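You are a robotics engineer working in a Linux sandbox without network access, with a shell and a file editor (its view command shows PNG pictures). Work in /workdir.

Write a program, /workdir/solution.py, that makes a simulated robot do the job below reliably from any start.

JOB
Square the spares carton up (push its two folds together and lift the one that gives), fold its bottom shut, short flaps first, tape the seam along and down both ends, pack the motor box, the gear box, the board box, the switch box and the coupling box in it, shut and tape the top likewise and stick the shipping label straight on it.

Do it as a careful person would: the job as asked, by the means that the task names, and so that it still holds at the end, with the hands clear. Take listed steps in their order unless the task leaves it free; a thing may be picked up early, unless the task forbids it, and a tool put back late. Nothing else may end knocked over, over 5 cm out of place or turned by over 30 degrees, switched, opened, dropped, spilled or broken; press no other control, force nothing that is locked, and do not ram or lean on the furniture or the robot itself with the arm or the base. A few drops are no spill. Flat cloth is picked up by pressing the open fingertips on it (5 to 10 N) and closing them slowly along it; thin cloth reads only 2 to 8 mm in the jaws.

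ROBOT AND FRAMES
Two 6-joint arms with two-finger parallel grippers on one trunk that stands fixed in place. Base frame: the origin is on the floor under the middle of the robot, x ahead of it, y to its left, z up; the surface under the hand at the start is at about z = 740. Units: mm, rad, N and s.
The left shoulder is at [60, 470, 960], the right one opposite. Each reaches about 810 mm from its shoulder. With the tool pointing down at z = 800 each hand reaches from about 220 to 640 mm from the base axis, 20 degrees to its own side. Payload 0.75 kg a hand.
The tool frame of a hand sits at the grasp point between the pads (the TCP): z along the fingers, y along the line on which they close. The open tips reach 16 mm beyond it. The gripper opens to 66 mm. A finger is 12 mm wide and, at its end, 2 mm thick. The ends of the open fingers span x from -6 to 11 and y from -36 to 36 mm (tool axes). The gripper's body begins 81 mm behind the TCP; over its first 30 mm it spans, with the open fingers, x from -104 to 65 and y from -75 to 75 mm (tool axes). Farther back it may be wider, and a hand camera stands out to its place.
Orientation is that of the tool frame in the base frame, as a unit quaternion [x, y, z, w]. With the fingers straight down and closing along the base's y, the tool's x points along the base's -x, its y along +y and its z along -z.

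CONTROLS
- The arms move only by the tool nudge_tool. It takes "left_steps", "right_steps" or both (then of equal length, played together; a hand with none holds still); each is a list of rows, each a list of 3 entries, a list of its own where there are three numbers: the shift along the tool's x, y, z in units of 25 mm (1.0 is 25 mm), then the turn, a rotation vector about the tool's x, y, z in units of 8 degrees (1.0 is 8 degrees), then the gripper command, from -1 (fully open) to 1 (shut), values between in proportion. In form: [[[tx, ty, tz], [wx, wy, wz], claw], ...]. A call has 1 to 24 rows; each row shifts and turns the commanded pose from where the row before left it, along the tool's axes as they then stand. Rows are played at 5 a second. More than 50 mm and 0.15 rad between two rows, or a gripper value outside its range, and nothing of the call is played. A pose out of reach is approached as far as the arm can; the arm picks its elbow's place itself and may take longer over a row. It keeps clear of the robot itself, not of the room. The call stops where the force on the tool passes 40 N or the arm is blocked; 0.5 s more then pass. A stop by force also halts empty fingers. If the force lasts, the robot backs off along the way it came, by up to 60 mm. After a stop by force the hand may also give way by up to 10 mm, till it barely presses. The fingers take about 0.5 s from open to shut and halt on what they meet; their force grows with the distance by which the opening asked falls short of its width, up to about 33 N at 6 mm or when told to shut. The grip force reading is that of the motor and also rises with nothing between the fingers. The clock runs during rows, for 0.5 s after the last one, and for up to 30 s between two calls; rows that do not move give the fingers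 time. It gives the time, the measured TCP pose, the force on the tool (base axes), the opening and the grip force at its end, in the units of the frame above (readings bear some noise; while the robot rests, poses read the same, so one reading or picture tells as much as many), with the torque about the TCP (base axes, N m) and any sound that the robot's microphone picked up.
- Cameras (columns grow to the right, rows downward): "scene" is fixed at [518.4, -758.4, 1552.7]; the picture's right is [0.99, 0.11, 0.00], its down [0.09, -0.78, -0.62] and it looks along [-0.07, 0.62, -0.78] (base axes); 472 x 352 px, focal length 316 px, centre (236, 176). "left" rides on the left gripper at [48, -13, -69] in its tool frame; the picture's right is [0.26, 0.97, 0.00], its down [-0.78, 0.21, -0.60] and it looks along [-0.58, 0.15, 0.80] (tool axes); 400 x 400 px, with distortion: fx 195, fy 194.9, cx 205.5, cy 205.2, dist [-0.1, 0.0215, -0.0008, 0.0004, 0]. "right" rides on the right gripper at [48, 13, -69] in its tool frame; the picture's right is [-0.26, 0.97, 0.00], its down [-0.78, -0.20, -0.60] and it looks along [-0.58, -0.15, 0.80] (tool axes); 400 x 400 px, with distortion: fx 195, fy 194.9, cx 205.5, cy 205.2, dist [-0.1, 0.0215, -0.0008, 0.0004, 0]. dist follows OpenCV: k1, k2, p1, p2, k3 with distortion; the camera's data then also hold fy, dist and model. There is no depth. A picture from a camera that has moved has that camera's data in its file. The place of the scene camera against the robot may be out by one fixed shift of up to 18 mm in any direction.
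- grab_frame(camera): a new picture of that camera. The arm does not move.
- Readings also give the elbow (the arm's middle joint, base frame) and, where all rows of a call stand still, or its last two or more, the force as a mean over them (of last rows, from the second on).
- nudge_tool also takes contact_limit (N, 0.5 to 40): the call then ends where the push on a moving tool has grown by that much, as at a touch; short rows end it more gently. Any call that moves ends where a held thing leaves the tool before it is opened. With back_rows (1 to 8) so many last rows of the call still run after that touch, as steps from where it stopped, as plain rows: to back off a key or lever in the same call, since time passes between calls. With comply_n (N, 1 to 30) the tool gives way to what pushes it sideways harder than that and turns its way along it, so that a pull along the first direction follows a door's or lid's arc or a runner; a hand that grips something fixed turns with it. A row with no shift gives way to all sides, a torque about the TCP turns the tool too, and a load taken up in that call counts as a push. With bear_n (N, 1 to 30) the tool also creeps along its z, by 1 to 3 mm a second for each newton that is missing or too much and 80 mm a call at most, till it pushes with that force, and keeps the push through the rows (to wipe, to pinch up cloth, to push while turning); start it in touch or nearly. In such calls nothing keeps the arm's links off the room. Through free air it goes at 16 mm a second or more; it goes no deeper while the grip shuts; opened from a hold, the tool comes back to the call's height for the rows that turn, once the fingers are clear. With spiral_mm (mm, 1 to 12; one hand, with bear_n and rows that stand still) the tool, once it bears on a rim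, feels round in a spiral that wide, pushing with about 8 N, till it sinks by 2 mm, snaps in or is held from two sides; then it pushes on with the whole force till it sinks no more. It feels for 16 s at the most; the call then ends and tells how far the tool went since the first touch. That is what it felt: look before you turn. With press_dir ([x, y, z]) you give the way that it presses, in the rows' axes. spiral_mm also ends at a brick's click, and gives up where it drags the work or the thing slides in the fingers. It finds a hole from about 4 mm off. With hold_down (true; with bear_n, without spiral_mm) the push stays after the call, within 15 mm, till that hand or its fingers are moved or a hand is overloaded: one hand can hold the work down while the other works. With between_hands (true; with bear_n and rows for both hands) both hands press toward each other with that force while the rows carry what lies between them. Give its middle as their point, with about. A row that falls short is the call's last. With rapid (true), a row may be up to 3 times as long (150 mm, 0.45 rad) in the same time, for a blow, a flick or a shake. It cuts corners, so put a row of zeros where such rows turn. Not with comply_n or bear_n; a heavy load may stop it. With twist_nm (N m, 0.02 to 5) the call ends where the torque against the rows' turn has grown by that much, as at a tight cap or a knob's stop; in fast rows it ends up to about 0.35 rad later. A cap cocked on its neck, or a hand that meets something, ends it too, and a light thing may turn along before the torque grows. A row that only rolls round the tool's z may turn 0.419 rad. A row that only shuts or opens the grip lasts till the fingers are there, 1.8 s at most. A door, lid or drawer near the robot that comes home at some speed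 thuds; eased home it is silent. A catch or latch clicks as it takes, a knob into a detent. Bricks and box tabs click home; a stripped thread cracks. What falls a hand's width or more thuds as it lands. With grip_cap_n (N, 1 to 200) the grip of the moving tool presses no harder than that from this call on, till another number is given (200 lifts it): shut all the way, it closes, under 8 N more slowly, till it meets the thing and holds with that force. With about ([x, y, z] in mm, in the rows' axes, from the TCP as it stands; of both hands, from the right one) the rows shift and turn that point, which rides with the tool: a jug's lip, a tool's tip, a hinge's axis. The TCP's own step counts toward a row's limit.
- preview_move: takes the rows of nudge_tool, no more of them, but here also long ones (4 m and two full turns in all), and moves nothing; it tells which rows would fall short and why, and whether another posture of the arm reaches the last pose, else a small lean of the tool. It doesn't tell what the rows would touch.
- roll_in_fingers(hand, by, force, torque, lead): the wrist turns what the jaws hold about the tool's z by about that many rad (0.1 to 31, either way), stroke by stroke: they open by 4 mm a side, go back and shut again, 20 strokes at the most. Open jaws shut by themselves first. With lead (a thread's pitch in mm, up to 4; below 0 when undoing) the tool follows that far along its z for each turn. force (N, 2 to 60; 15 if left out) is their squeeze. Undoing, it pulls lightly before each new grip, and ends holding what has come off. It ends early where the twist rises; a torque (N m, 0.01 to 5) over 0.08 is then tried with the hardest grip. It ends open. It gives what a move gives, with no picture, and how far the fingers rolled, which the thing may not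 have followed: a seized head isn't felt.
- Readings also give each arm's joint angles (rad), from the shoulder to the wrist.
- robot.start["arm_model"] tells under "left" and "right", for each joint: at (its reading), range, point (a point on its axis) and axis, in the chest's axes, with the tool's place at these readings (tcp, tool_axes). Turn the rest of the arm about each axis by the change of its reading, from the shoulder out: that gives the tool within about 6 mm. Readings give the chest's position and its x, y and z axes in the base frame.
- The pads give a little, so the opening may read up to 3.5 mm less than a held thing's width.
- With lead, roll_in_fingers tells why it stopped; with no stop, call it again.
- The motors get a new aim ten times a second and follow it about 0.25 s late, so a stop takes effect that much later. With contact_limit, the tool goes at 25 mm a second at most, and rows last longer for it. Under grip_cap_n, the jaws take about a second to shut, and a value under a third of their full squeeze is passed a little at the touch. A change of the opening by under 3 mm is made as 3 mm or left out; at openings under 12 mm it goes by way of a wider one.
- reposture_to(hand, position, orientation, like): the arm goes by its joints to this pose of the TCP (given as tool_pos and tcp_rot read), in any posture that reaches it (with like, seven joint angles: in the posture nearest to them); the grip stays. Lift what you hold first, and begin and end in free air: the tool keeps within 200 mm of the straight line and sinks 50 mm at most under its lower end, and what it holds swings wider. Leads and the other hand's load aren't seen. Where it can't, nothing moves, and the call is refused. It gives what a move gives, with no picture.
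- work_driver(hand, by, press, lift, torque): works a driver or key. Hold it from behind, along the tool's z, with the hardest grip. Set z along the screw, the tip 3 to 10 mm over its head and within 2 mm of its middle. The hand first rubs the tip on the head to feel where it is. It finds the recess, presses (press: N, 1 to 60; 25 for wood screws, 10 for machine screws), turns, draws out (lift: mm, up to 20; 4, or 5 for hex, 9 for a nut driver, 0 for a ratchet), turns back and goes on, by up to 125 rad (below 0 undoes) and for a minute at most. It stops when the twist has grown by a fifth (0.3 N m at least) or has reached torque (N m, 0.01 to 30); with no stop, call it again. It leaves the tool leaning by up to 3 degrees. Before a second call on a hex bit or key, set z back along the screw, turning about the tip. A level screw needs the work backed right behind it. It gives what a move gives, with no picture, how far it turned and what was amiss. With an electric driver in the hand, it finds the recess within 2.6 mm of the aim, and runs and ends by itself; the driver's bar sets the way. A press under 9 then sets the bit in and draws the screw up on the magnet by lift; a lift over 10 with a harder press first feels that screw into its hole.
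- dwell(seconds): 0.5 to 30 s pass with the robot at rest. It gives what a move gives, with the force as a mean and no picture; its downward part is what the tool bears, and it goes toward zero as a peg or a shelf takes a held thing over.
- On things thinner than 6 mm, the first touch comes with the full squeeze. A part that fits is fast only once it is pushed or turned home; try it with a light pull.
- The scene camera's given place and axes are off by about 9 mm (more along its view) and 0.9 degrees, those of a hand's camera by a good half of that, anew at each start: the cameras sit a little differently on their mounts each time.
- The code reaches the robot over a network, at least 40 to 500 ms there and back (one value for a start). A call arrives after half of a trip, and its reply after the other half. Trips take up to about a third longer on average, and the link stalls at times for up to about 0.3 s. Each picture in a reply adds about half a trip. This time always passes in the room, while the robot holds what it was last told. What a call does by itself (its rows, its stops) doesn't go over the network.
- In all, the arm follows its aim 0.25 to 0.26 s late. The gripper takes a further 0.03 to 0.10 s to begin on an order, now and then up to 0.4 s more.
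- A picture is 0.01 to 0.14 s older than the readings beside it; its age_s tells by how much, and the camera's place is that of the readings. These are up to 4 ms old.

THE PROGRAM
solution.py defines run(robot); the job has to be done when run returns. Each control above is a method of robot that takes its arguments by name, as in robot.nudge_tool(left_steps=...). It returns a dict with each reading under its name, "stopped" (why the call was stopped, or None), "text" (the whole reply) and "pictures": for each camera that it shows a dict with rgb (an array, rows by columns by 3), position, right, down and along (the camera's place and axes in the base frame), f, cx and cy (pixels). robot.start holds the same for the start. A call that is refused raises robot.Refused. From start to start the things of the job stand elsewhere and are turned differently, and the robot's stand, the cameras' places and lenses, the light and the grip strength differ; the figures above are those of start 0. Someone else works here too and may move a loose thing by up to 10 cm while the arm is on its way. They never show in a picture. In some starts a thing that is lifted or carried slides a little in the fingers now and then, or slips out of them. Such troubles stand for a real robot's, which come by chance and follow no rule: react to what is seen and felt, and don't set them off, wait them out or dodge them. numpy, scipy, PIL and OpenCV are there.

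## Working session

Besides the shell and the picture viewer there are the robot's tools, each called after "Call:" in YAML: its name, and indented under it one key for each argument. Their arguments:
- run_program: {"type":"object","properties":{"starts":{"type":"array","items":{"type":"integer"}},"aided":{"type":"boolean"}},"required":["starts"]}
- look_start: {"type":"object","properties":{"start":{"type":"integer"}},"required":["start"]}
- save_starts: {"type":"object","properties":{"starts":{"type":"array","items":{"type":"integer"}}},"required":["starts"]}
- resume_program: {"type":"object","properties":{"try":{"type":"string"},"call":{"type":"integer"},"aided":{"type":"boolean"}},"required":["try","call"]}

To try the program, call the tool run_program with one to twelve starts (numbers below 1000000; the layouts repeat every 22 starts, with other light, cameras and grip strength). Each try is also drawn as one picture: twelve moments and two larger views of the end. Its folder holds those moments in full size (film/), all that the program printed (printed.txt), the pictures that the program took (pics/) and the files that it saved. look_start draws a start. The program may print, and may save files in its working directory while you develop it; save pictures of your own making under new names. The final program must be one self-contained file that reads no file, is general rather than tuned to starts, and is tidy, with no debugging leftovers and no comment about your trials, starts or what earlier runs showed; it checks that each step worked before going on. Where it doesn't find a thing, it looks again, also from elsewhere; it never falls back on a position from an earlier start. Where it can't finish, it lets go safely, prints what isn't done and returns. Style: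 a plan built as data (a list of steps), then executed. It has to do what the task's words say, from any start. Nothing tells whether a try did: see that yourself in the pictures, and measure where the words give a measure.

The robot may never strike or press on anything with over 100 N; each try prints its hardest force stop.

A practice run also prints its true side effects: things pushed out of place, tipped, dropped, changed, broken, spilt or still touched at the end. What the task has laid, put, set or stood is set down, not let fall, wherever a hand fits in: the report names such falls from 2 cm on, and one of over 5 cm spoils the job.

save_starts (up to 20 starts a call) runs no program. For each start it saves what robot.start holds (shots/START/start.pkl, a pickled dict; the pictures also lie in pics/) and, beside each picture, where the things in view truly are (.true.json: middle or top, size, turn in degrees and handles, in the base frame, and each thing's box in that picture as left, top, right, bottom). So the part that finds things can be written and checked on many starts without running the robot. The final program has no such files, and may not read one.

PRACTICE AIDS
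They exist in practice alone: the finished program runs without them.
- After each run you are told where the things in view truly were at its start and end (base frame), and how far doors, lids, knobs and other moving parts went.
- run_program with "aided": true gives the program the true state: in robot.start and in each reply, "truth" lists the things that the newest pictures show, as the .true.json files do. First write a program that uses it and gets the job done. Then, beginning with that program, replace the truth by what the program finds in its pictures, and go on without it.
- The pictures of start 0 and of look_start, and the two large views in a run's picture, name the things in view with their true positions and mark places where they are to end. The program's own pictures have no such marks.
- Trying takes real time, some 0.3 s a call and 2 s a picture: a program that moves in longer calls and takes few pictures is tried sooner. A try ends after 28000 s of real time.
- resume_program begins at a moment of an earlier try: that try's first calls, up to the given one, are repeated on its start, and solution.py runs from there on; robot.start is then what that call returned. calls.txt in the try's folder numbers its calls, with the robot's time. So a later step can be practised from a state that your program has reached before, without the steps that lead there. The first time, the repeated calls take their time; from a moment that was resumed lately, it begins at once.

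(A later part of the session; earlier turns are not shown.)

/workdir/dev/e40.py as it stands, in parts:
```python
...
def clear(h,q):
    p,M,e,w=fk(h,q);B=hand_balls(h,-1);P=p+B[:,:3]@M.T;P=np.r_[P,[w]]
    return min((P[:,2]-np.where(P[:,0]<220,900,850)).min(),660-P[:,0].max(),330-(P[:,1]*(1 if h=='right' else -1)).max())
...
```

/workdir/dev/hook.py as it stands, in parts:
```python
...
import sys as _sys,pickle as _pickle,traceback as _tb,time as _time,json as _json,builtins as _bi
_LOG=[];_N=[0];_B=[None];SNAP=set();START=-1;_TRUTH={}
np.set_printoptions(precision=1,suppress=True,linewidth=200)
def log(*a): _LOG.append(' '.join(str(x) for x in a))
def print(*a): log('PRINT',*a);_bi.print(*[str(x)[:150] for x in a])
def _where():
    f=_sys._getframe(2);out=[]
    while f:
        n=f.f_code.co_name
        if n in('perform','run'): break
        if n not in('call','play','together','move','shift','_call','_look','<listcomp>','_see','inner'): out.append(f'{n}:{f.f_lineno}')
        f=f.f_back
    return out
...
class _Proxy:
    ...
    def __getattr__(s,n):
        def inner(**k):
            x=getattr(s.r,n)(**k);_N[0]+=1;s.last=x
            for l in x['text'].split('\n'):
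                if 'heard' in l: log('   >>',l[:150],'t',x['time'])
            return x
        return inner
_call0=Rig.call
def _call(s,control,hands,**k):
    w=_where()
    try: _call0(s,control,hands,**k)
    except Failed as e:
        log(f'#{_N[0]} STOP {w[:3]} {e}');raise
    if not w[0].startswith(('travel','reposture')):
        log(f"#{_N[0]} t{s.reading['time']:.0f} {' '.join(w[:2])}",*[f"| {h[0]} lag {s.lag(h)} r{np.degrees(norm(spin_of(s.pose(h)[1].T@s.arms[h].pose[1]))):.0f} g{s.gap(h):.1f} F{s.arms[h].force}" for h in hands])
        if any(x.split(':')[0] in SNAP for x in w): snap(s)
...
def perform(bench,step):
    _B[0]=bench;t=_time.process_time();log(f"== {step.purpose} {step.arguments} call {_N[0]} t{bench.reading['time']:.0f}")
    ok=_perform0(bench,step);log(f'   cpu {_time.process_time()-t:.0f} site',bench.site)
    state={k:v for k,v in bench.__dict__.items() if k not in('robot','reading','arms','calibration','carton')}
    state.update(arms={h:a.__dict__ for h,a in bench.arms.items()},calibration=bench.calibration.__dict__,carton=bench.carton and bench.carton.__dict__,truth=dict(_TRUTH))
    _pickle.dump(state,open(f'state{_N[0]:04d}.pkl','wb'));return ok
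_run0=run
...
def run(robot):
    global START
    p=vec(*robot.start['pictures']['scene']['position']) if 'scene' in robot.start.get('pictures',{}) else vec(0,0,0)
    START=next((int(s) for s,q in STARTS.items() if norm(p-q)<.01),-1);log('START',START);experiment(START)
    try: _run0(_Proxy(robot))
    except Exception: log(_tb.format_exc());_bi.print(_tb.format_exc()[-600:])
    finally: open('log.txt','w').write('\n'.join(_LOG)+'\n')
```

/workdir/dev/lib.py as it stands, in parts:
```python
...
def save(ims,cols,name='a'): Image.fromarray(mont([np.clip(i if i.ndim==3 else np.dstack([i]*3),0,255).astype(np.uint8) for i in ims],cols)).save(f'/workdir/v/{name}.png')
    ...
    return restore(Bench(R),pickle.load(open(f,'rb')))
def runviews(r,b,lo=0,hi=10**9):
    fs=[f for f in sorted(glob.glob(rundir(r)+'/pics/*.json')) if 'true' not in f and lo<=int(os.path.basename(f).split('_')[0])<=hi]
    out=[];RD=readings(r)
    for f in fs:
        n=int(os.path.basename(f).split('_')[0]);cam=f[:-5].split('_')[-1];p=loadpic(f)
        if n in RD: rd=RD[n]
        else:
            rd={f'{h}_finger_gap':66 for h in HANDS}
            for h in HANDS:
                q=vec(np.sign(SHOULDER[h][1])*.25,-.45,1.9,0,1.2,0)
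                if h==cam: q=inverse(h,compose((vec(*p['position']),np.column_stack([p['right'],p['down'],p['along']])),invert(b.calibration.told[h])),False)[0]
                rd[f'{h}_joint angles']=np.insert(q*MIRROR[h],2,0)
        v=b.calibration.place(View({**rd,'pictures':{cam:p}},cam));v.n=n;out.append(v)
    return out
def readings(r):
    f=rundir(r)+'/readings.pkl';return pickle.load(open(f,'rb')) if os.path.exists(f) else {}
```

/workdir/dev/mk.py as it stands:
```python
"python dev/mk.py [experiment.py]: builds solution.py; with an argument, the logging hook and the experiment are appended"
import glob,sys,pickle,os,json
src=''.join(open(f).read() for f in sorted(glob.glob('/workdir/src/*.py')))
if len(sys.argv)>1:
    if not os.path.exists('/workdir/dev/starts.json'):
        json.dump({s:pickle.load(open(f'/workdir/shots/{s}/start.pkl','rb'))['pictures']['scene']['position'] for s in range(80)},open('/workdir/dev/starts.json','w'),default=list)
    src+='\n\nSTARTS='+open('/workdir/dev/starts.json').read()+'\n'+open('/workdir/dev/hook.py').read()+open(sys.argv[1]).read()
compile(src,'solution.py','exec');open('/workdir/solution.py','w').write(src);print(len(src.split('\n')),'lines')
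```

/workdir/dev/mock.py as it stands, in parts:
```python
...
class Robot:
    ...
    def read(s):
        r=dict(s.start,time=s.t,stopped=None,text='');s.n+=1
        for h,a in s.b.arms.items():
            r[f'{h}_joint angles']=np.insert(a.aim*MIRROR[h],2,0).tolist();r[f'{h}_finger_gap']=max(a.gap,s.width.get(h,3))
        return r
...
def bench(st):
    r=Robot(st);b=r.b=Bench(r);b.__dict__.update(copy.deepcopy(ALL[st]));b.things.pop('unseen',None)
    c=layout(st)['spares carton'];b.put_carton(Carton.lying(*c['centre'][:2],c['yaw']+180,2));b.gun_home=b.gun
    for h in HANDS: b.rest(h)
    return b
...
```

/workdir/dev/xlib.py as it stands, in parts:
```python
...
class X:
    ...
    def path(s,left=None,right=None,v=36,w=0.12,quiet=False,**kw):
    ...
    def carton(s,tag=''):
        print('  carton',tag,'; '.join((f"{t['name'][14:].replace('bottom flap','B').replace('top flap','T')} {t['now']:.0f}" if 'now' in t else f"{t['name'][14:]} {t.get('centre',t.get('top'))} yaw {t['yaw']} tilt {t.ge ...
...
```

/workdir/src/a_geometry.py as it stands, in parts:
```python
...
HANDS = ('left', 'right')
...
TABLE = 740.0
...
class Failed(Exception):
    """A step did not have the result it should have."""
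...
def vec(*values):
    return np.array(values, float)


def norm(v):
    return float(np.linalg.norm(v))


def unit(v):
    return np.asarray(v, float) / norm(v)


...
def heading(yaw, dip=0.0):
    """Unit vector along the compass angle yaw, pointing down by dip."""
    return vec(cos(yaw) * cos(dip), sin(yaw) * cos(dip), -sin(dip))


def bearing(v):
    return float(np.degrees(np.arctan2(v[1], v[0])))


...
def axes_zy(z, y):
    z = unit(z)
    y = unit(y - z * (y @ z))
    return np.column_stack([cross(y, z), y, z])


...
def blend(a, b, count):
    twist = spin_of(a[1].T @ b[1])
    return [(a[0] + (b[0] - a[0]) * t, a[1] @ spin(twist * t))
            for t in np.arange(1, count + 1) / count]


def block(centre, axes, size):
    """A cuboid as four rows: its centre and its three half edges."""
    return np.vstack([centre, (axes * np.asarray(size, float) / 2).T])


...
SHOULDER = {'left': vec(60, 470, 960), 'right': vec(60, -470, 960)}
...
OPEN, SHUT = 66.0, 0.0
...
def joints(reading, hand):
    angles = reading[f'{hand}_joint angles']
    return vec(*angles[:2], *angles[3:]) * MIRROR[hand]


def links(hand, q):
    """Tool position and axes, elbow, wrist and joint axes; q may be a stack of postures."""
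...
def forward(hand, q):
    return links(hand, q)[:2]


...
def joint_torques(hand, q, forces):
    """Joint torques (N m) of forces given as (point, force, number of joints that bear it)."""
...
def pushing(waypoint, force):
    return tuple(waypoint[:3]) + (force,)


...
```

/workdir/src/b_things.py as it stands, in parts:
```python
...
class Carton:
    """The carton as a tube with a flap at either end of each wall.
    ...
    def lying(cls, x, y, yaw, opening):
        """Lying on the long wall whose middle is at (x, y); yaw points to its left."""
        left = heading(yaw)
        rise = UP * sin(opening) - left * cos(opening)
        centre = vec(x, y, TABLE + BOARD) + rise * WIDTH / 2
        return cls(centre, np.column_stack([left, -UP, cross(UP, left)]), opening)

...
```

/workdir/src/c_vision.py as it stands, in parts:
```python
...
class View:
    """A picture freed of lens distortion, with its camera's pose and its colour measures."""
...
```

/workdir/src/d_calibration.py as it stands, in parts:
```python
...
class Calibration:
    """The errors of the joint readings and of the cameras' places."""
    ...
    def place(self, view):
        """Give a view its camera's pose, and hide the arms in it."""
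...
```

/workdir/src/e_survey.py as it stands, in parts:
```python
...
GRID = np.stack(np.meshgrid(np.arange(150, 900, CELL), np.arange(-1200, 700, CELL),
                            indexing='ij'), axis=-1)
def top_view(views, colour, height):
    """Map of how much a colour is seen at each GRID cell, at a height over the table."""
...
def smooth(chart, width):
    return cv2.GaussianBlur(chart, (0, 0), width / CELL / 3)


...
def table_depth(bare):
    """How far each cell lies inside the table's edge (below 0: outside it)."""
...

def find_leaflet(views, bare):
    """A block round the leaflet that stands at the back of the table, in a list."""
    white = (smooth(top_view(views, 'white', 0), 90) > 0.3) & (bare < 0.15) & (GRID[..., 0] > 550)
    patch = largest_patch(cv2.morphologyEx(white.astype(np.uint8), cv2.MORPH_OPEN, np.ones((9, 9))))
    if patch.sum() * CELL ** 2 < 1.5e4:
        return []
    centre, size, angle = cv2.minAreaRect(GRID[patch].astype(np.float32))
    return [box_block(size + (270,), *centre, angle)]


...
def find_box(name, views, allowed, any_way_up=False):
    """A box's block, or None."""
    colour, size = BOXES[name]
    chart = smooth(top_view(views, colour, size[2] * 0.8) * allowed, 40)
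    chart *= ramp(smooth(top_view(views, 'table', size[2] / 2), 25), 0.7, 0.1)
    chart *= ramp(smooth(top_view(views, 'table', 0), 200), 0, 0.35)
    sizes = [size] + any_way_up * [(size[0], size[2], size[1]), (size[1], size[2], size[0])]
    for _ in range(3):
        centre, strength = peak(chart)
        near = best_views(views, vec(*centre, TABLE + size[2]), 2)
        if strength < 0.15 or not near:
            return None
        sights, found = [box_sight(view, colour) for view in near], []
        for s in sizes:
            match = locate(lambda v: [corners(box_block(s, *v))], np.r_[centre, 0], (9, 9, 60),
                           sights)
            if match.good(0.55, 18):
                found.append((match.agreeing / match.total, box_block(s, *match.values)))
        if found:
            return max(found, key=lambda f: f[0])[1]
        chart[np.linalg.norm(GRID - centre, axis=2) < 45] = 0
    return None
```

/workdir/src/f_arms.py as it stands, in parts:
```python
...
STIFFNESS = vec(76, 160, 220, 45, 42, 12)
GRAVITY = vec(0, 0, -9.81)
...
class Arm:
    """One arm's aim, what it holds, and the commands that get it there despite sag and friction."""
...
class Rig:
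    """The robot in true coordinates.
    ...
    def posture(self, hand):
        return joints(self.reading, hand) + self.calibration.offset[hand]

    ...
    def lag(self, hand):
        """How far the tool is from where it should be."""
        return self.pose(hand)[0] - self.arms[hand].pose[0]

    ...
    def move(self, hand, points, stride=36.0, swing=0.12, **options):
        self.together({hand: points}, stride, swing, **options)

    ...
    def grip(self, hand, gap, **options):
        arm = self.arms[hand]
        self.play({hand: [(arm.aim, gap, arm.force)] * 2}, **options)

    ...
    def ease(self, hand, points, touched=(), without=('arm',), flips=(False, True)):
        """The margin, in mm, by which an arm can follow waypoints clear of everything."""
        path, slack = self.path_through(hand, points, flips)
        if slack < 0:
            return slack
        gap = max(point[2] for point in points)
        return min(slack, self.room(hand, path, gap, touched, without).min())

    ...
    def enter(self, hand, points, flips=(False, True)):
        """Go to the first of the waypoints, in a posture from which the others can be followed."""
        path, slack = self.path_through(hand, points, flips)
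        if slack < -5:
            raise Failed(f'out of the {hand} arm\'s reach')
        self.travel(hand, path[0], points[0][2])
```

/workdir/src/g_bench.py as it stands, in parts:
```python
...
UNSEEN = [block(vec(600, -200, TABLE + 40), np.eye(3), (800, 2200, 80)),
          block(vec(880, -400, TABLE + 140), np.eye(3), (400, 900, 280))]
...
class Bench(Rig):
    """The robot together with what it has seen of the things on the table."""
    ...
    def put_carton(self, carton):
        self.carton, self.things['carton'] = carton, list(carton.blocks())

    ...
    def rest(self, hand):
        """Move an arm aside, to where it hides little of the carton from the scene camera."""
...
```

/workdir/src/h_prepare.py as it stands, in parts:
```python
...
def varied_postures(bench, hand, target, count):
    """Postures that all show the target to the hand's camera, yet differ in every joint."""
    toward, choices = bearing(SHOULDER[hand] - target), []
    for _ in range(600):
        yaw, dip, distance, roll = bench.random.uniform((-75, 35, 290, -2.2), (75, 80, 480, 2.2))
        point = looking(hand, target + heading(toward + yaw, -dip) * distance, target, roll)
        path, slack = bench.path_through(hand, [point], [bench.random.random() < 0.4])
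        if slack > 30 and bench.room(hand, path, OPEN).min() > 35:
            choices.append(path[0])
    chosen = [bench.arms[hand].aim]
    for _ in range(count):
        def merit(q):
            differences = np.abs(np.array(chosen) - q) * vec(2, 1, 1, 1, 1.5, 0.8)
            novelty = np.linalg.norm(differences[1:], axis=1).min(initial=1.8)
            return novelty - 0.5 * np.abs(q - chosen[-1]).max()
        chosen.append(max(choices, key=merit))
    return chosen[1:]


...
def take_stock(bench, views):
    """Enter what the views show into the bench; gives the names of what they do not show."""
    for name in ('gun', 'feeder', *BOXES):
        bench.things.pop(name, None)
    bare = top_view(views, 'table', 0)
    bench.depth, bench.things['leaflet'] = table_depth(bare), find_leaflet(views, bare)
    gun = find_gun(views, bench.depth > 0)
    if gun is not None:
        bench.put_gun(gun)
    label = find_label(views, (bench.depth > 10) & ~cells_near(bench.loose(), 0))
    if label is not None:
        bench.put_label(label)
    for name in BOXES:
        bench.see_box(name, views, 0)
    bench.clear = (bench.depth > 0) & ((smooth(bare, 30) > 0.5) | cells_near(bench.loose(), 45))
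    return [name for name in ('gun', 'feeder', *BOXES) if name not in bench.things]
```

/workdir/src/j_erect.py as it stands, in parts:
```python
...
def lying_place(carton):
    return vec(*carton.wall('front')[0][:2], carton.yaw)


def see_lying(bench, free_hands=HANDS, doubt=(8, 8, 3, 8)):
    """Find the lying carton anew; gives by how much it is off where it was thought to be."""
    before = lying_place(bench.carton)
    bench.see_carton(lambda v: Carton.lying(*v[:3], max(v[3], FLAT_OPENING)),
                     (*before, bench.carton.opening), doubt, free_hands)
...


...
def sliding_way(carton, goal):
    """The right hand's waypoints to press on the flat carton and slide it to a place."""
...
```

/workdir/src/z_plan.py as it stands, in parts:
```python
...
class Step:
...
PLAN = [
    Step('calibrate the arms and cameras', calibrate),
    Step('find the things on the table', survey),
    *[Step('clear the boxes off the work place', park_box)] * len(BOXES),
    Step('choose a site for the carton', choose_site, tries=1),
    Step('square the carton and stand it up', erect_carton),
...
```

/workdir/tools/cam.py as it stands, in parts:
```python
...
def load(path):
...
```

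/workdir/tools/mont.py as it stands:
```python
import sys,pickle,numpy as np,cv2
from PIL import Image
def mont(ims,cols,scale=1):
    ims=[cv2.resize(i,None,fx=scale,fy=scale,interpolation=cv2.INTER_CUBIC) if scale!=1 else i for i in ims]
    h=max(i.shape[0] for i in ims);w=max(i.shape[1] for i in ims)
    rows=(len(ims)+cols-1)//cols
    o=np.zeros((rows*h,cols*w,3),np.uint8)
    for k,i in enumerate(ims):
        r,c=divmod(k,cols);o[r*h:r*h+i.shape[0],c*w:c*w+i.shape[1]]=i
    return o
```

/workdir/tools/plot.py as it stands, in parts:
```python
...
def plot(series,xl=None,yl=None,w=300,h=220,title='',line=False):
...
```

View /workdir/v/a.png

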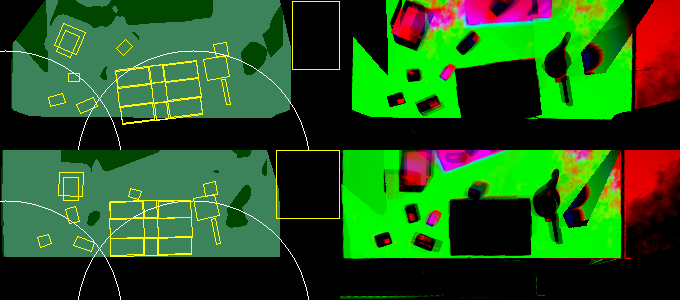

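```bash
cd /workdir; python - <<'E'
s=open('src/e_survey.py').read()
s=s.replace('''def find_leaflet(views, bare):
    """A block round the leaflet that stands at the back of the table, in a list."""
    white = (smooth(top_view(views, 'white', 0), 90) > 0.3) & (bare < 0.15) & (GRID[..., 0] > 550)
''','''def find_leaflet(views, bare, depth):
    """A block round the leaflet that stands at the back of the table, in a list."""
    white = (smooth(top_view(views, 'white', 0), 90) > 0.3) & (bare < 0.15)
    white &= (GRID[..., 0] > 550) & (depth > 100).any(0)
''')
s=s.replace('''    chart = smooth(top_view(views, colour, size[2] * 0.8) * allowed, 40)
''','''    chart = top_view(views, colour, size[2] * 0.8)
    chart = smooth(chart * allowed, 40) - 0.7 * smooth(chart, 150)
''').replace("if strength < 0.15 or not near","if strength < 0.12 or not near").replace("    for _ in range(3):\n        centre, strength","    for _ in range(5):\n        centre, strength")
open('src/e_survey.py','w').write(s)
s=open('src/h_prepare.py').read()
s=s.replace("""    bench.depth, bench.things['leaflet'] = table_depth(bare), find_leaflet(views, bare)
""","""    bench.depth = table_depth(bare)
    bench.things['leaflet'] = find_leaflet(views, bare, bench.depth)
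""")
s=s.replace("""    toward, choices = bearing(SHOULDER[hand] - target), []
    for _ in range(600):
        yaw, dip, distance, roll = bench.random.uniform((-75, 35, 290, -2.2), (75, 80, 480, 2.2))
""","""    toward, choices = bearing(SHOULDER[hand] - target), []
    for attempt in range(3000):
        if len(choices) > 80:
            break
        yaw, dip, distance, roll = bench.random.uniform((-75, 35, 290, -2.2),
                                                        (75, 80, 480 + attempt / 10, 2.2))
""")
s=s.replace("""    chosen = [bench.arms[hand].aim]
""","""    if not choices:
        raise Failed(f'the {hand} camera cannot get near the carton')
    chosen = [bench.arms[hand].aim]
""")
open('src/h_prepare.py','w').write(s)

s=open('dev/hook.py').read()
s=s.replace("""            x=getattr(s.r,n)(**k);_N[0]+=1;s.last=x
""","""            x=getattr(s.r,n)(**k);_N[0]+=1;s.last=x
            _RD[_N[0]]={**{a:b for a,b in x.items() if a not in('pictures','arm_model')},'pictures':{c:{**p,'rgb':cv2.imencode('.png',p['rgb'])[1]} for c,p in (x.get('pictures') or {}).items()}}
""")
s=s.replace("_TRUTH={}\n","_TRUTH={};_RD={};_CMD={'left':[],'right':[]};_MOVES=[]\n",1)
s=s.replace("""    w=_where()
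    try: _call0(s,control,hands,**k)
    except Failed as e:
        log(f'#{_N[0]} STOP {w[:3]} {e}');raise
""","""    w=_where();rec={h:dict(n=_N[0]+1,hand=h,control=control,where=w[:3],cmds=_CMD[h][:],before=joints(s.reading,h),offset=s.calibration.offset[h],**copy.deepcopy({a:b for a,b in s.arms[h].__dict__.items() if a not in('held','hand')})) for h in hands}
    for h in hands: _CMD[h].clear()
    try: _call0(s,control,hands,**k)
    except Failed as e:
        log(f'#{_N[0]} STOP {w[:3]} {str(e)[:80]}',*[vec(*s.reading[h+'_contact_force']) for h in hands]);raise
    for h in hands: _MOVES.append(dict(rec[h],after=joints(s.reading,h),felt=s.reading[h+'_contact_force']))
""")
s=s.replace("""F{s.arms[h].force}" for h in hands])""","""F{_i(s.arms[h].force)} est{_i(_est(s,h))} rd{norm(s.reading[h+'_contact_force']):.0f}" for h in hands])""")
s=s.replace("lag {s.lag(h)}","lag{_i(s.lag(h))}")
s=s.replace("_call0=Rig.call\n","""def _i(v): return '('+','.join(f'{x:.0f}'.replace('-0','0') for x in v)+')'
def _est(s,h):
    a=s.arms[h];p,ax=a.pose;J=np.column_stack([joint_torques(h,a.aim,[(p+ax@a.contact,e,6)]) for e in np.eye(3)]);W=1/vec(.3,.8,1.5,.2,.2,.1)
    return a.force+np.linalg.lstsq(J*W[:,None],STIFFNESS*(a.aim-a.bias-s.posture(h))*W,rcond=None)[0]
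_order0=Arm.order
def _order(s,q,o): c=_order0(s,q,o);_CMD[s.hand].append(c.copy());return c
Arm.order=_order
_call0=Rig.call
""")
s=s.replace("""' '.join(w[:2])}""","""' '.join(w[:2] if w[0][:4] in('grip','sett','pinc') else w[:1])}""")
s=s.replace("""    finally: open('log.txt','w').write('\\n'.join(_LOG)+'\\n')""","""    finally:
        open('log.txt','w').write('\\n'.join(_LOG)+'\\n');_pickle.dump(_RD,open('readings.pkl','wb'));_pickle.dump(_MOVES,open('moves.pkl','wb'))""")
s=s.replace("""    try: _run0(_Proxy(robot))
""","""    try:
        if RESUME:
            import base64,zlib
            _N[0],state=RESUME[0],_pickle.loads(zlib.decompress(base64.b64decode(RESUME[1])));init0=Bench.__init__
            def init(b,r):
                Rig0=Calibration.__init__;Calibration.__init__=lambda *a:None;init0(b,r);Calibration.__init__=Rig0;state.pop('truth',None)
                b.calibration.__dict__.update(state.pop('calibration'))
                for h,a in state.pop('arms').items(): b.arms[h].__dict__.update(a)
                c=state.pop('carton');b.carton=c and Carton(**c);b.__dict__.update(state);log('resumed; lags',[b.lag(h) for h in HANDS])
            Bench.__init__=init
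        _run0(_Proxy(robot))
""")
s=s.replace("""    state={k:v for k,v in bench.__dict__.items()""","""    mark(bench);return ok
def mark(bench):
    log('MARK',_N[0]);state={k:v for k,v in bench.__dict__.items()""").replace(""",'wb'));return ok""",""",'wb'))""")
s=s.replace("""p=vec(*robot.start['pictures']['scene']['position']) if 'scene' in robot.start.get('pictures',{})""","""p=vec(*robot.start['pictures']['scene']['position']) if 'scene' in (robot.start.get('pictures') or {})""")
open('dev/hook.py','w').write(s)

s=open('dev/mk.py').read()
s=s.replace("    src+='\\n\\nSTARTS='","""    res=None
    if len(sys.argv)>2:
        import base64,zlib
        res=(int(sys.argv[3]),base64.b64encode(zlib.compress(open(sorted(glob.glob(f'/workdir/runs/{sys.argv[2]}*/state{int(sys.argv[3]):04d}.pkl'))[0],'rb').read())).decode())
    src+=f'\\n\\nRESUME={res!r}'
    src+='\\n\\nSTARTS='""")
open('dev/mk.py','w').write(s)

s=open('dev/lib.py').read()
old=s[s.index("def runviews"):s.index("def readings")]
s=s.replace(old,'''def runviews(r,b,lo=0,hi=10**9):
    out=[]
    for n,rd in readings(r).items():
        for cam,p in rd['pictures'].items():
            if lo<=n<=hi:
                v=b.calibration.place(View({**rd,'pictures':{cam:{**p,'rgb':cv2.imdecode(p['rgb'],1)}}},cam));v.n=n;out.append(v)
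    return out
''')
open('dev/lib.py','w').write(s)
E
cat > dev/x2.py <<'E'
def probe(b):
    R=b.random
    b.things['unseen']=[block(vec(600,-200,TABLE+40),np.eye(3),(800,2200,80))]
    for h in HANDS:
        n=0
        while n<5:
            p=vec(R.uniform(300,560),R.uniform(-150,150) if h=='left' else R.uniform(-800,-100),R.uniform(890,960))
            ax=axes_zy(heading(bearing(p-SHOULDER[h])+R.uniform(-50,50),R.uniform(35,90)),heading(R.uniform(0,360)))
            w=[(p,ax,OPEN)];st=[6,20,10,14]
            for k in range(4): w.append((w[-1][0]+unit(R.normal(size=3)*(1,1,1.5))*st[k]*3*.99,ax,OPEN))
            if b.ease(h,w,without=())<15: continue
            n+=1;b.enter(h,w)
            for k in range(4): b.move(h,[w[k+1]],st[k])
            b.grip(h,OPEN)
        b.rest(h)
def slide(b):
    del b.things['unseen']
    for N,d in((2,(0,-40,0)),(5,(0,35,0)),(3,(30,0,0)),(3,(0,0,10))):
        see_lying(b,());s=lying_place(b.carton);way=sliding_way(b.carton,s+d)
        way=[pushing(w,w[3]*(.3,.3,N/10)) for w in way]
        if N==2: b.enter('right',way)
        b.move('right',way[1:2],12);b.move('right',way[2:4],4)
        for t in(.5,1): b.move('right',[blend(way[3],way[4],2)[int(t)]+way[4][2:]],6,.03)
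        b.move('right',way[5:],12);b.put_carton(Carton.lying(*(s+d),2));see_lying(b,(),(25,25,6,8))
PLAN[1:]=[Step('probe',probe,tries=1),Step('slide',slide,tries=1)]
E
python - <<'E'
import sys;sys.path.insert(0,'/workdir/dev')
from mock import *
for st in (10,12,2):
    b=bench(st);b.things={k:b.things[k] for k in('table','platform','carton')};b.things['unseen']=UNSEEN
    for h in HANDS:
        t=time.time();Q=varied_postures(b,h,b.carton.centre,5);print(st,h,[round(norm(forward(h,q)[0]-b.carton.centre)) for q in Q],round(time.time()-t,1))
E
python dev/mk.py dev/x2.py
```

```text
10 left [564, 535, 429, 472, 611] 0.2
10 right [211, 223, 349, 278, 363] 0.0
12 left [535, 635, 559, 479, 591] 0.2
12 right [328, 379, 318, 256, 348] 0.0
2 left [534, 438, 562, 363, 324] 0.2
2 right [259, 358, 226, 296, 360] 0.0
2190 lines
```

Call:
run_program:
  starts: [10,12,24]

```text
start 10: the program ran to its end; ended at 226 s after 117 calls; force stops 1, the hardest at 40 N; side effects: none; picture: runs/065_start10/film.png
truly, at the start (base frame, mm): motor box middle [339.0, -98.0, 763.0], turned -179.0 degrees; spares carton inside top [396.0, -348.0, 828.0], turned -88.0 degrees; gear box middle [313.0, 3.0, 756.0], turned -173.0 degrees; board box middle [432.0, 84.0, 751.0], turned -177.0 degrees; switch box middle [493.0, -148.0, 753.0], turned 160.0 degrees; coupling box middle [488.0, -22.0, 755.0], turned 150.0 degrees; shipping label middle [652.0, -105.0, 815.0], turned -96.0 degrees; spares carton back wall middle [447.0, -516.0, 752.0], turned to 178.0 degrees (shut 90.0, open 0.0); spares carton back bottom flap middle [353.0, -519.0, 752.0], turned to 0.0 degrees (shut 90.0, open 0.0); spares carton left wall middle [439.0, -311.0, 749.0],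 turned to 2.0 degrees (shut 90.0, open 0.0); spares carton front bottom flap middle [347.0, -350.0, 742.0], turned to 0.0 degrees (shut 90.0, open 0.0); spares carton left bottom flap middle [350.0, -314.0, 749.0], turned to 0.0 degrees (shut 90.0, open 0.0); spares carton back top flap middle [541.0, -513.0, 752.0], turned to 0.0 degrees (shut 90.0, open 0.0); spares carton front top flap middle [535.0, -343.0, 742.0], turned to 0.0 degrees (shut 90.0, open 0.0); spares carton left top flap middle [529.0, -308.0, 749.0], turned to 0.0 degrees (shut 90.0, open 0.0); leaflet middle [767.0, -541.0, 873.0], turned -91.0 degrees
truly, at the end (base frame, mm): motor box middle [339.0, -98.0, 763.0], turned -179.0 degrees; spares carton inside top [401.0, -371.0, 828.0], turned -88.0 degrees; gear box middle [313.0, 3.0, 756.0], turned -173.0 degrees; board box middle [432.0, 84.0, 751.0], turned -177.0 degrees; switch box middle [493.0, -148.0, 753.0], turned 160.0 degrees; coupling box middle [488.0, -22.0, 755.0], turned 150.0 degrees; shipping label middle [652.0, -105.0, 815.0], turned -96.0 degrees; spares carton back bottom flap middle [356.0, -543.0, 752.0], turned to 0.0 degrees (shut 90.0, open 0.0); spares carton front bottom flap middle [351.0, -373.0, 742.0], turned to 0.1 degrees (shut 90.0, open 0.0); spares carton left bottom flap middle [354.0, -338.0, 749.0], turned to 0.0 degrees (shut 90.0, open 0.0); spares carton back wall middle [450.0, -540.0, 752.0], turned to 178.0 degrees (shut 90.0, open 0.0); spares carton left wall middle [444.0, -335.0, 749.0], turned to 2.0 degrees (shut 90.0, open 0.0); spares carton back top flap middle [544.0, -537.0, 752.0], turned to 0.0 degrees (shut 90.0, open 0.0); spares carton left top flap middle [534.0, -332.0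, 749.0], turned to 0.0 degrees (shut 90.0, open 0.0); spares carton front top flap middle [539.0, -367.0, 742.0], turned to 0.0 degrees (shut 90.0, open 0.0)
truly, parts that move: spares carton back wall turns from 90 (shut) to 0 (open) degrees: 178 at the start, 178 to 178 on the way, 178 at the end; spares carton back bottom flap turns from 90 (shut) to 0 (open) degrees: 0 at the start, 0 to 0 on the way, 0 at the end; spares carton left wall turns from 90 (shut) to 0 (open) degrees: 2 at the start, 2 to 2 on the way, 2 at the end; spares carton front bottom flap turns from 90 (shut) to 0 (open) degrees: 0 at the start, 0 to 0.1 on the way, 0.1 at the end; spares carton left bottom flap turns from 90 (shut) to 0 (open) degrees: 0 at the start, 0 to 0 on the way, 0 at the end; spares carton back top flap turns from 90 (shut) to 0 (open) degrees: 0 at the start, 0 to 0 on the way, 0 at the end; spares carton front top flap turns from 90 (shut) to 0 (open) degrees: 0 at the start, 0 to 0 on the way, 0 at the end; spares carton left top flap turns from 90 (shut) to 0 (open) degrees: 0 at the start, 0 to 0 on the way, 0 at the end
trouble in "slide": stopped in row 3 (right hand): the force on the tool passed its limit at 40 N (the readings are from after the stop); the commande
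not done: slide

start 12: the program ran to its end; ended at 203 s after 127 calls; force stops 0; side effects: none; picture: runs/065_start12/film.png
truly, at the start (base frame, mm): spares carton middle [479.0, -377.0, 742.0], turned -70.0 degrees; motor box middle [422.0, 10.0, 763.0], turned 102.0 degrees; spares carton inside top [437.0, -392.0, 828.0], turned -70.0 degrees; gear box middle [318.0, -182.0, 756.0], turned 165.0 degrees; board box middle [559.0, -172.0, 751.0], turned -40.0 degrees; switch box middle [353.0, 148.0, 753.0], turned -114.0 degrees; coupling box middle [430.0, -146.0, 755.0], turned -5.0 degrees; shipping label middle [542.0, -45.0, 815.0], turned -78.0 degrees; label feeder middle [567.0, -40.0, 777.0], turned -78.0 degrees; spares carton left bottom flap middle [382.0, -375.0, 749.0], turned to 0.0 degrees (shut 90.0, open 0.0); spares carton front bottom flap middle [391.0, -409.0, 742.0], turned to 0.0 degrees (shut 90.0, open 0.0); spares carton left wall middle [467.0, -344.0, 749.0], turned to 2.0 degrees (shut 90.0, open 0.0); spares carton back bottom flap middle [450.0, -568.0, 752.0], turned to 0.0 degrees (shut 90.0, open 0.0); spares carton left top flap middle [551.0, -312.0, 749.0], turned to 0.0 degrees (shut 90.0, open 0.0); spares carton back wall middle [538.0, -536.0, 752.0], turned to 178.0 degrees (shut 90.0, open 0.0); spares carton front top flap middle [567.0, -344.0, 742.0], turned to 0.0 degrees (shut 90.0, open 0.0)
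truly, at the end (base frame, mm): motor box middle [422.0, 10.0, 763.0], turned 102.0 degrees; spares carton inside top [489.0, -383.0, 828.0], turned -74.0 degrees; gear box middle [318.0, -182.0, 756.0], turned 165.0 degrees; board box middle [559.0, -172.0, 751.0], turned -40.0 degrees; switch box middle [353.0, 148.0, 753.0], turned -114.0 degrees; coupling box middle [430.0, -146.0, 755.0], turned -5.0 degrees; shipping label middle [542.0, -45.0, 815.0], turned -78.0 degrees; spares carton back wall middle [577.0, -534.0, 752.0], turned to 178.0 degrees (shut 90.0, open 0.0); spares carton left wall middle [522.0, -337.0, 749.0], turned to 2.0 degrees (shut 90.0, open 0.0); spares carton front top flap middle [622.0, -346.0, 742.0], turned to 0.1 degrees (shut 90.0, open 0.0); spares carton back top flap middle [668.0, -509.0, 752.0], turned to 0.0 degrees (shut 90.0, open 0.0); spares carton front bottom flap middle [441.0, -396.0, 742.0], turned to 0.1 degrees (shut 90.0, open 0.0); spares carton back bottom flap middle [487.0, -560.0, 752.0], turned to -0.0 degrees (shut 90.0, open 0.0); spares carton left top flap middle [609.0, -313.0, 749.0], turned to 0.0 degrees (shut 90.0, open 0.0); spares carton left bottom flap middle [436.0, -361.0, 749.0], turned to 0.0 degrees (shut 90.0, open 0.0); leaflet middle [851.0, -449.0, 873.0], turned -93.0 degrees
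truly, parts that move: spares carton left bottom flap turns from 90 (shut) to 0 (open) degrees: 0 at the start, 0 to 0 on the way, 0 at the end; spares carton front bottom flap turns from 90 (shut) to 0 (open) degrees: 0 at the start, 0 to 0.1 on the way, 0.1 at the end; spares carton left wall turns from 90 (shut) to 0 (open) degrees: 2 at the start, 2 to 2 on the way, 2 at the end; spares carton back bottom flap turns from 90 (shut) to 0 (open) degrees: 0 at the start, 0 to 0 on the way, -0 at the end; spares carton left top flap turns from 90 (shut) to 0 (open) degrees: 0 at the start, 0 to 0 on the way, 0 at the end; spares carton back wall turns from 90 (shut) to 0 (open) degrees: 178 at the start, 178 to 178 on the way, 178 at the end; spares carton front top flap turns from 90 (shut) to 0 (open) degrees: 0 at the start, 0 to 0.1 on the way, 0.1 at the end; spares carton back top flap turns from 90 (shut) to 0 (open) degrees: 0 at the start, 0 to 0 on the way, 0 at the end
done

start 24: the program ran to its end; ended at 240 s after 122 calls; force stops 1, the hardest at 40 N; side effects: none; picture: runs/065_start24/film.png
truly, at the start (base frame, mm): spares carton middle [418.0, -255.0, 742.0], turned -84.0 degrees; motor box middle [485.0, -36.0, 763.0], turned -76.0 degrees; spares carton inside top [374.0, -259.0, 828.0], turned -84.0 degrees; gear box middle [635.0, -163.0, 756.0], turned -6.0 degrees; board box middle [395.0, 72.0, 751.0], turned 154.0 degrees; switch box middle [413.0, 210.0, 753.0], turned -140.0 degrees; coupling box middle [579.0, -52.0, 755.0], turned -180.0 degrees; shipping label middle [656.0, 139.0, 815.0], turned -99.0 degrees; spares carton back wall middle [435.0, -424.0, 752.0], turned to 178.0 degrees (shut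 90.0, open 0.0); spares carton back bottom flap middle [342.0, -433.0, 752.0], turned to 0.0 degrees (shut 90.0, open 0.0); spares carton left wall middle [415.0, -220.0, 749.0], turned to 2.0 degrees (shut 90.0, open 0.0); spares carton back top flap middle [528.0, -415.0, 752.0], turned to 0.0 degrees (shut 90.0, open 0.0); spares carton right wall middle [438.0, -459.0, 745.0], turned to 2.0 degrees (shut 90.0, open 0.0); spares carton front bottom flap middle [325.0, -264.0, 742.0], turned to 0.0 degrees (shut 90.0, open 0.0); spares carton left bottom flap middle [325.0, -229.0, 749.0], turned to 0.0 degrees (shut 90.0, open 0.0); spares carton front top flap middle [511.0, -246.0, 742.0], turned to 0.0 degrees (shut 90.0, open 0.0)
truly, at the end (base frame, mm): spares carton middle [432.0, -262.0, 742.0], turned -85.0 degrees; motor box middle [485.0, -36.0, 763.0], turned -76.0 degrees; spares carton inside top [387.0, -265.0, 828.0], turned -85.0 degrees; gear box middle [635.0, -163.0, 756.0], turned -6.0 degrees; board box middle [395.0, 72.0, 751.0], turned 154.0 degrees; switch box middle [413.0, 210.0, 753.0], turned -140.0 degrees; coupling box middle [579.0, -52.0, 755.0], turned -180.0 degrees; shipping label middle [656.0, 139.0, 815.0], turned -99.0 degrees; spares carton back bottom flap middle [353.0, -439.0, 752.0], turned to 0.0 degrees (shut 90.0, open 0.0); spares carton back wall middle [446.0, -431.0, 752.0], turned to 178.0 degrees (shut 90.0, open 0.0); spares carton right bottom flap middle [360.0, -473.0, 745.0], turned to -0.0 degrees (shut 90.0, open 0.0); spares carton right wall middle [449.0, -466.0, 745.0], turned to 2.0 degrees (shut 90.0, open 0.0); spares carton back top flap middle [540.0, -423.0, 752.0], turned to 0.0 degrees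 (shut 90.0, open 0.0); spares carton front bottom flap middle [338.0, -269.0, 742.0], turned to 0.1 degrees (shut 90.0, open 0.0); spares carton left bottom flap middle [339.0, -234.0, 749.0], turned to 0.0 degrees (shut 90.0, open 0.0); spares carton left wall middle [429.0, -227.0, 749.0], turned to 2.0 degrees (shut 90.0, open 0.0)
truly, parts that move: spares carton back wall turns from 90 (shut) to 0 (open) degrees: 178 at the start, 178 to 178 on the way, 178 at the end; spares carton back bottom flap turns from 90 (shut) to 0 (open) degrees: 0 at the start, 0 to 0 on the way, 0 at the end; spares carton left wall turns from 90 (shut) to 0 (open) degrees: 2 at the start, 2 to 2 on the way, 2 at the end; spares carton back top flap turns from 90 (shut) to 0 (open) degrees: 0 at the start, 0 to 0 on the way, 0 at the end; spares carton right wall turns from 90 (shut) to 0 (open) degrees: 2 at the start, 2 to 2 on the way, 2 at the end; spares carton front bottom flap turns from 90 (shut) to 0 (open) degrees: 0 at the start, 0 to 0.1 on the way, 0.1 at the end; spares carton left bottom flap turns from 90 (shut) to 0 (open) degrees: 0 at the start, 0 to 0 on the way, 0 at the end; spares carton front top flap turns from 90 (shut) to 0 (open) degrees: 0 at the start, 0 to 0.1 on the way, 0.1 at the end
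trouble in "slide": stopped in row 3 (right hand): the force on the tool passed its limit at 40 N (the readings are from after the stop); the commande
not done: slide
```

```bash
cd /workdir; for s in 10 12 24; do dev/p 065_start$s 150 | sed -n '/== slide/,$p' | cut -d'|' -f1,2 | sed 's/slide:[0-9]*//; s/| truth.*//;s/front.*//' | grep -v -E 'back_off|PRINT|MARK|cpu'; done; cat > /tmp/j1.py <<'E'
import sys;sys.path.insert(0,'/workdir/dev')
from lib import *
np.set_printoptions(precision=1)
def own(h,q):
    position, axes, elbow, wrist, _ = links(h, q)
    return joint_torques(h, q, [(0.3 * SHOULDER[h] + 0.7 * elbow, 0.8 * GRAVITY, 2),((elbow + wrist) / 2, 0.75 * GRAVITY, 3), (wrist + axes[:, 2] * 75, 0.85 * GRAVITY, 6)])
import matplotlib;matplotlib.use('Agg');import matplotlib.pyplot as P
E
python -c "import matplotlib" ; cat tools/plot.py | head -30
```

```text
== slide () call 101 t198
  #102 see [ 435.1 -343.4   91.9    2. ] -> [ 435.1 -343.5   91.9    0.2] 
#104 t204  | r lag(-2,1,-1) r1 g65.9 F(0,0,0) est(1,0,1) rd6
#105 t205  | r lag(-2,0,4) r1 g65.9 F(0,-1,-2) est(3,-1,-8) rd22
#106 t207  | r lag(-3,19,5) r2 g64.5 F(0,-1,-2) est(4,-9,-9) rd20
#107 t209  | r lag(1,8,5) r1 g65.3 F(0,-1,-2) est(2,-5,-8) rd12
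#108 t211  | r lag(1,0,0) r0 g65.9 F(0,0,0) est(-1,0,1) rd5
  #109 see [ 435.1 -383.5   91.9    2. ] -> [ 438.8 -368.2   91.6   -2.1] 
  #110 see [ 438.8 -368.2   91.6    2. ] -> [ 438.8 -368.3   91.6   -4.4] 
#111 t215  | r lag(-4,-1,-2) r1 g65.9 F(0,0,0) est(2,0,0) rd8
#112 t216  | r lag(-3,-1,4) r1 g65.9 F(0,1,-5) est(3,2,-12) rd29
#113 t218  | r lag(-3,-17,4) r1 g64.5 F(0,1,-5) est(4,9,-13) rd37
#114 STOP [''] stopped in row 3 (right hand): the force on the tool passed its limit at 40 N (t [ 1.4 -0.4  2.3]
== slide () call 98 t164
  #99 see [ 484.5 -373.4  110.4    2. ] -> [ 484.5 -373.4  110.3   -6.9] 
#101 t169  | r lag(-3,2,-3) r1 g65.9 F(0,0,0) est(0,-1,1) rd6
#102 t170  | r lag(-3,2,3) r0 g65.6 F(0,-1,-2) est(2,-2,-6) rd22
#103 t172  | r lag(-3,20,3) r1 g64.6 F(0,-1,-2) est(3,-7,-6) rd21
#104 t173  | r lag(-3,39,4) r3 g63.7 F(0,-1,-2) est(3,-13,-7) rd27
#105 t176  | r lag(1,-3,-1) r1 g65.9 F(0,0,0) est(0,1,1) rd6
  #106 see [ 484.5 -413.4  110.3    2. ] -> [ 485.8 -374.9  110.3   -2.5] 
  #107 see [ 485.8 -374.9  110.3    2. ] -> [ 485.8 -374.9  110.2   -3.6] 
#108 t178  | r lag(-3,0,-3) r1 g65.9 F(0,0,0) est(0,0,1) rd7
#109 t180  | r lag(-3,-1,3) r1 g65.9 F(0,1,-5) est(2,2,-9) rd28
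#110 t181  | r lag(-2,-18,3) r1 g65.6 F(0,1,-5) est(3,7,-9) rd32
#111 t182  | r lag(-2,-34,3) r2 g64.6 F(0,1,-5) est(4,12,-10) rd37
#112 t185  | r lag(-1,6,0) r0 g65.9 F(0,0,0) est(0,-2,0) rd6
  #113 see [ 485.8 -339.9  110.2    2. ] -> [ 488.6 -371.1  110.    -5. ] 
  #114 see [ 488.6 -371.1  110.     2. ] -> [ 488.6 -371.1  110.    -1.2] 
#115 t188  | r lag(-3,2,-3) r1 g65.9 F(0,0,0) est(1,-1,1) rd6
#116 t189  | r lag(-3,2,3) r1 g65.6 F(1,0,-3) est(4,0,-7) rd23
#117 t190  | r lag(-5,1,3) r1 g65.3 F(1,0,-3) est(5,0,-8) rd31
#118 t191  | r lag(-3,1,3) r1 g65.3 F(1,0,-3) est(5,0,-7) rd30
#119 t194  | r lag(0,1,-1) r0 g65.9 F(0,0,0) est(0,0,1) rd5
  #120 see [ 518.6 -371.1  110.     2. ] -> [ 523.3 -369.6  106.6   -7.3] 
  #121 see [ 523.3 -369.6  106.6    2. ] -> [ 523.3 -369.6  106.6   -5.3] 
#122 t196  | r lag(-3,1,-3) r0 g65.9 F(0,0,0) est(-1,0,1) rd8
#123 t198  | r lag(-2,0,3) r0 g65.6 F(0,0,-2) est(2,0,-5) rd19
#124 t199  | r lag(-3,-3,3) r1 g65.6 F(0,0,-2) est(4,1,-6) rd27
#125 t200  | r lag(-4,-5,3) r2 g65.3 F(0,0,-2) est(4,1,-6) rd28
#126 t202  | r lag(1,2,-1) r0 g65.9 F(0,0,0) est(0,-1,1) rd5
  #127 see [ 523.3 -369.6  116.6    2. ] -> [ 537.5 -367.7  105.7   -5.3] 
== slide () call 100 t203
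  #101 see [ 419.6 -258.5   95.1    2. ] -> [ 419.6 -258.5   95.1   -5.2] 
#103 t208  | r lag(-4,-1,-1) r1 g65.8 F(0,0,0) est(1,0,-1) rd10
#104 t210  | r lag(-4,0,5) r0 g65.8 F(0,-1,-2) est(3,-1,-10) rd29
#105 t212  | r lag(-2,11,5) r1 g66.1 F(0,-1,-2) est(2,-5,-8) rd10
#106 t213  | r lag(-2,8,5) r1 g66.1 F(0,-1,-2) est(2,-4,-8) rd9
#107 t216  | r lag(1,-1,-1) r0 g66.1 F(0,0,0) est(0,0,1) rd6
  #108 see [ 419.6 -298.5   95.1    2. ] -> [ 421.6 -281.5   94.7   -3.6] 
  #109 see [ 421.6 -281.5   94.7    2. ] -> [ 421.6 -281.5   94.7   -3.1] 
#110 t219  | r lag(0,1,-1) r0 g66.1 F(0,0,0) est(1,0,2) rd8
#111 t221  | r lag(2,1,4) r0 g65.5 F(0,1,-5) est(3,2,-10) rd25
#112 t223  | r lag(1,-14,4) r1 g64.4 F(0,1,-5) est(2,8,-13) rd33
#113 t224  | r lag(6,-20,4) r2 g64.1 F(0,1,-5) est(0,10,-11) rd29
#114 t226  | r lag(1,1,0) r0 g66.1 F(0,0,0) est(1,0,1) rd6
  #115 see [ 421.6 -246.5   94.7    2. ] -> [ 423.7 -267.8   94.9   -3.7] 
  #116 see [ 423.7 -267.8   94.9    2. ] -> [ 423.7 -267.8   94.9   -1.6] 
#117 t230  | r lag(-4,-2,-1) r1 g65.8 F(0,0,0) est(1,1,-1) rd7
#118 t232  | r lag(-4,-2,4) r1 g65.8 F(1,0,-3) est(4,1,-10) rd27
#119 STOP [''] stopped in row 3 (right hand): the force on the tool passed its limit at 40 N (t [ 8.5  2.8 -0.7]
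import numpy as np,cv2
def plot(series,xl=None,yl=None,w=300,h=220,title='',line=False):
    im=np.full((h,w,3),255,np.uint8)
    X=np.concatenate([np.asarray(s[0],float) for s in series]);Y=np.concatenate([np.asarray(s[1],float) for s in series])
    xl=xl or (X.min(),X.max()+1e-9);yl=yl or (Y.min(),Y.max()+1e-9)
    P=lambda x,y:(int(10+(x-xl[0])/(xl[1]-xl[0])*(w-20)),int(h-10-(y-yl[0])/(yl[1]-yl[0])*(h-20)))
    cv2.line(im,P(xl[0],0),P(xl[1],0),(180,180,180));cv2.line(im,P(0,yl[0]),P(0,yl[1]),(180,180,180))
    for s,c in zip(series,[(0,0,200),(200,0,0),(0,150,0),(200,150,0),(150,0,150),(0,150,150)]*5):
        pts=[P(x,y) for x,y in zip(*s)]
        for p in pts: cv2.circle(im,p,2,c,-1)
        if line: cv2.polylines(im,[np.array(pts)],False,c)
    cv2.putText(im,f'{title} x[{xl[0]:.3g},{xl[1]:.3g}] y[{yl[0]:.3g},{yl[1]:.3g}]',(3,12),0,.38,(0,0,0));cv2.rectangle(im,(0,0),(w-1,h-1),(0,0,0));return imTraceback (most recent call last):
  File "<string>", line 1, in <module>
    import matplotlib
ModuleNotFoundError: No module named 'matplotlib'
```

```bash
cd /workdir; cat > /tmp/j1.py <<'E'
import sys;sys.path.insert(0,'/workdir/dev')
from lib import *
from plot import plot
def own(h,q):
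    position, axes, elbow, wrist, _ = links(h, q)
    return joint_torques(h, q, [(0.3 * SHOULDER[h] + 0.7 * elbow, 0.8 * GRAVITY, 2),((elbow + wrist) / 2, 0.75 * GRAVITY, 3), (wrist + axes[:, 2] * 75, 0.85 * GRAVITY, 6)])
D=[]
for k,st in enumerate((10,12,24)):
    M=pickle.load(open(f'/workdir/runs/065_start{st}/moves.pkl','rb'));last={}
    for m in M:
        h=m['hand']
        if m['cmds'] and m['control']=='nudge_tool' and not any('slide' in w or 'back' in w for w in m['where']) and h in last:
            C=np.array([last[h]]+m['cmds']);step=C[-1]-C[-2]
            D.append(dict(k=k,h=h,e=m['after']-C[-1],step=step,tot=C[-1]-C[0],sense=m['sense'],g=own(h,m['aim']),travel='travel' in m['where'][0],moved=m['after']-m['before'],grip='grip' in m['where'][0]))
        if m['cmds']: last[h]=m['cmds'][-1]
if __name__=='__main__':
  ims=[]
  for j in range(6):
    ims.append(plot([([np.clip(d['step'][j],-.05,.05) for d in D if d['k']==k and not d['travel'] and not d['grip']],[d['e'][j] for d in D if d['k']==k and not d['travel'] and not d['grip']]) for k in range(3)],(-.05,.05),(-.035,.035),title=f'j{j} step'))
  for j in range(6):
    ims.append(plot([([d['g'][j] for d in D if np.sign(d['sense'][j])==s and d['travel']==t and abs(d['sense'][j])>.99],[d['e'][j] for d in D if np.sign(d['sense'][j])==s and d['travel']==t and abs(d['sense'][j])>.99]) if j not in(0,5) else ([d['sense'][j]+.2*d['k'] for d in D if np.sign(d['sense'][j])==s and d['travel']==t],[d['e'][j] for d in D if np.sign(d['sense'][j])==s and d['travel']==t]) for t in (False,True) for s in(1,-1)],None,(-.035,.035),title=f'j{j} g'))
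  save(ims,3)
E
python /tmp/j1.py
```

```text
(no output)
```

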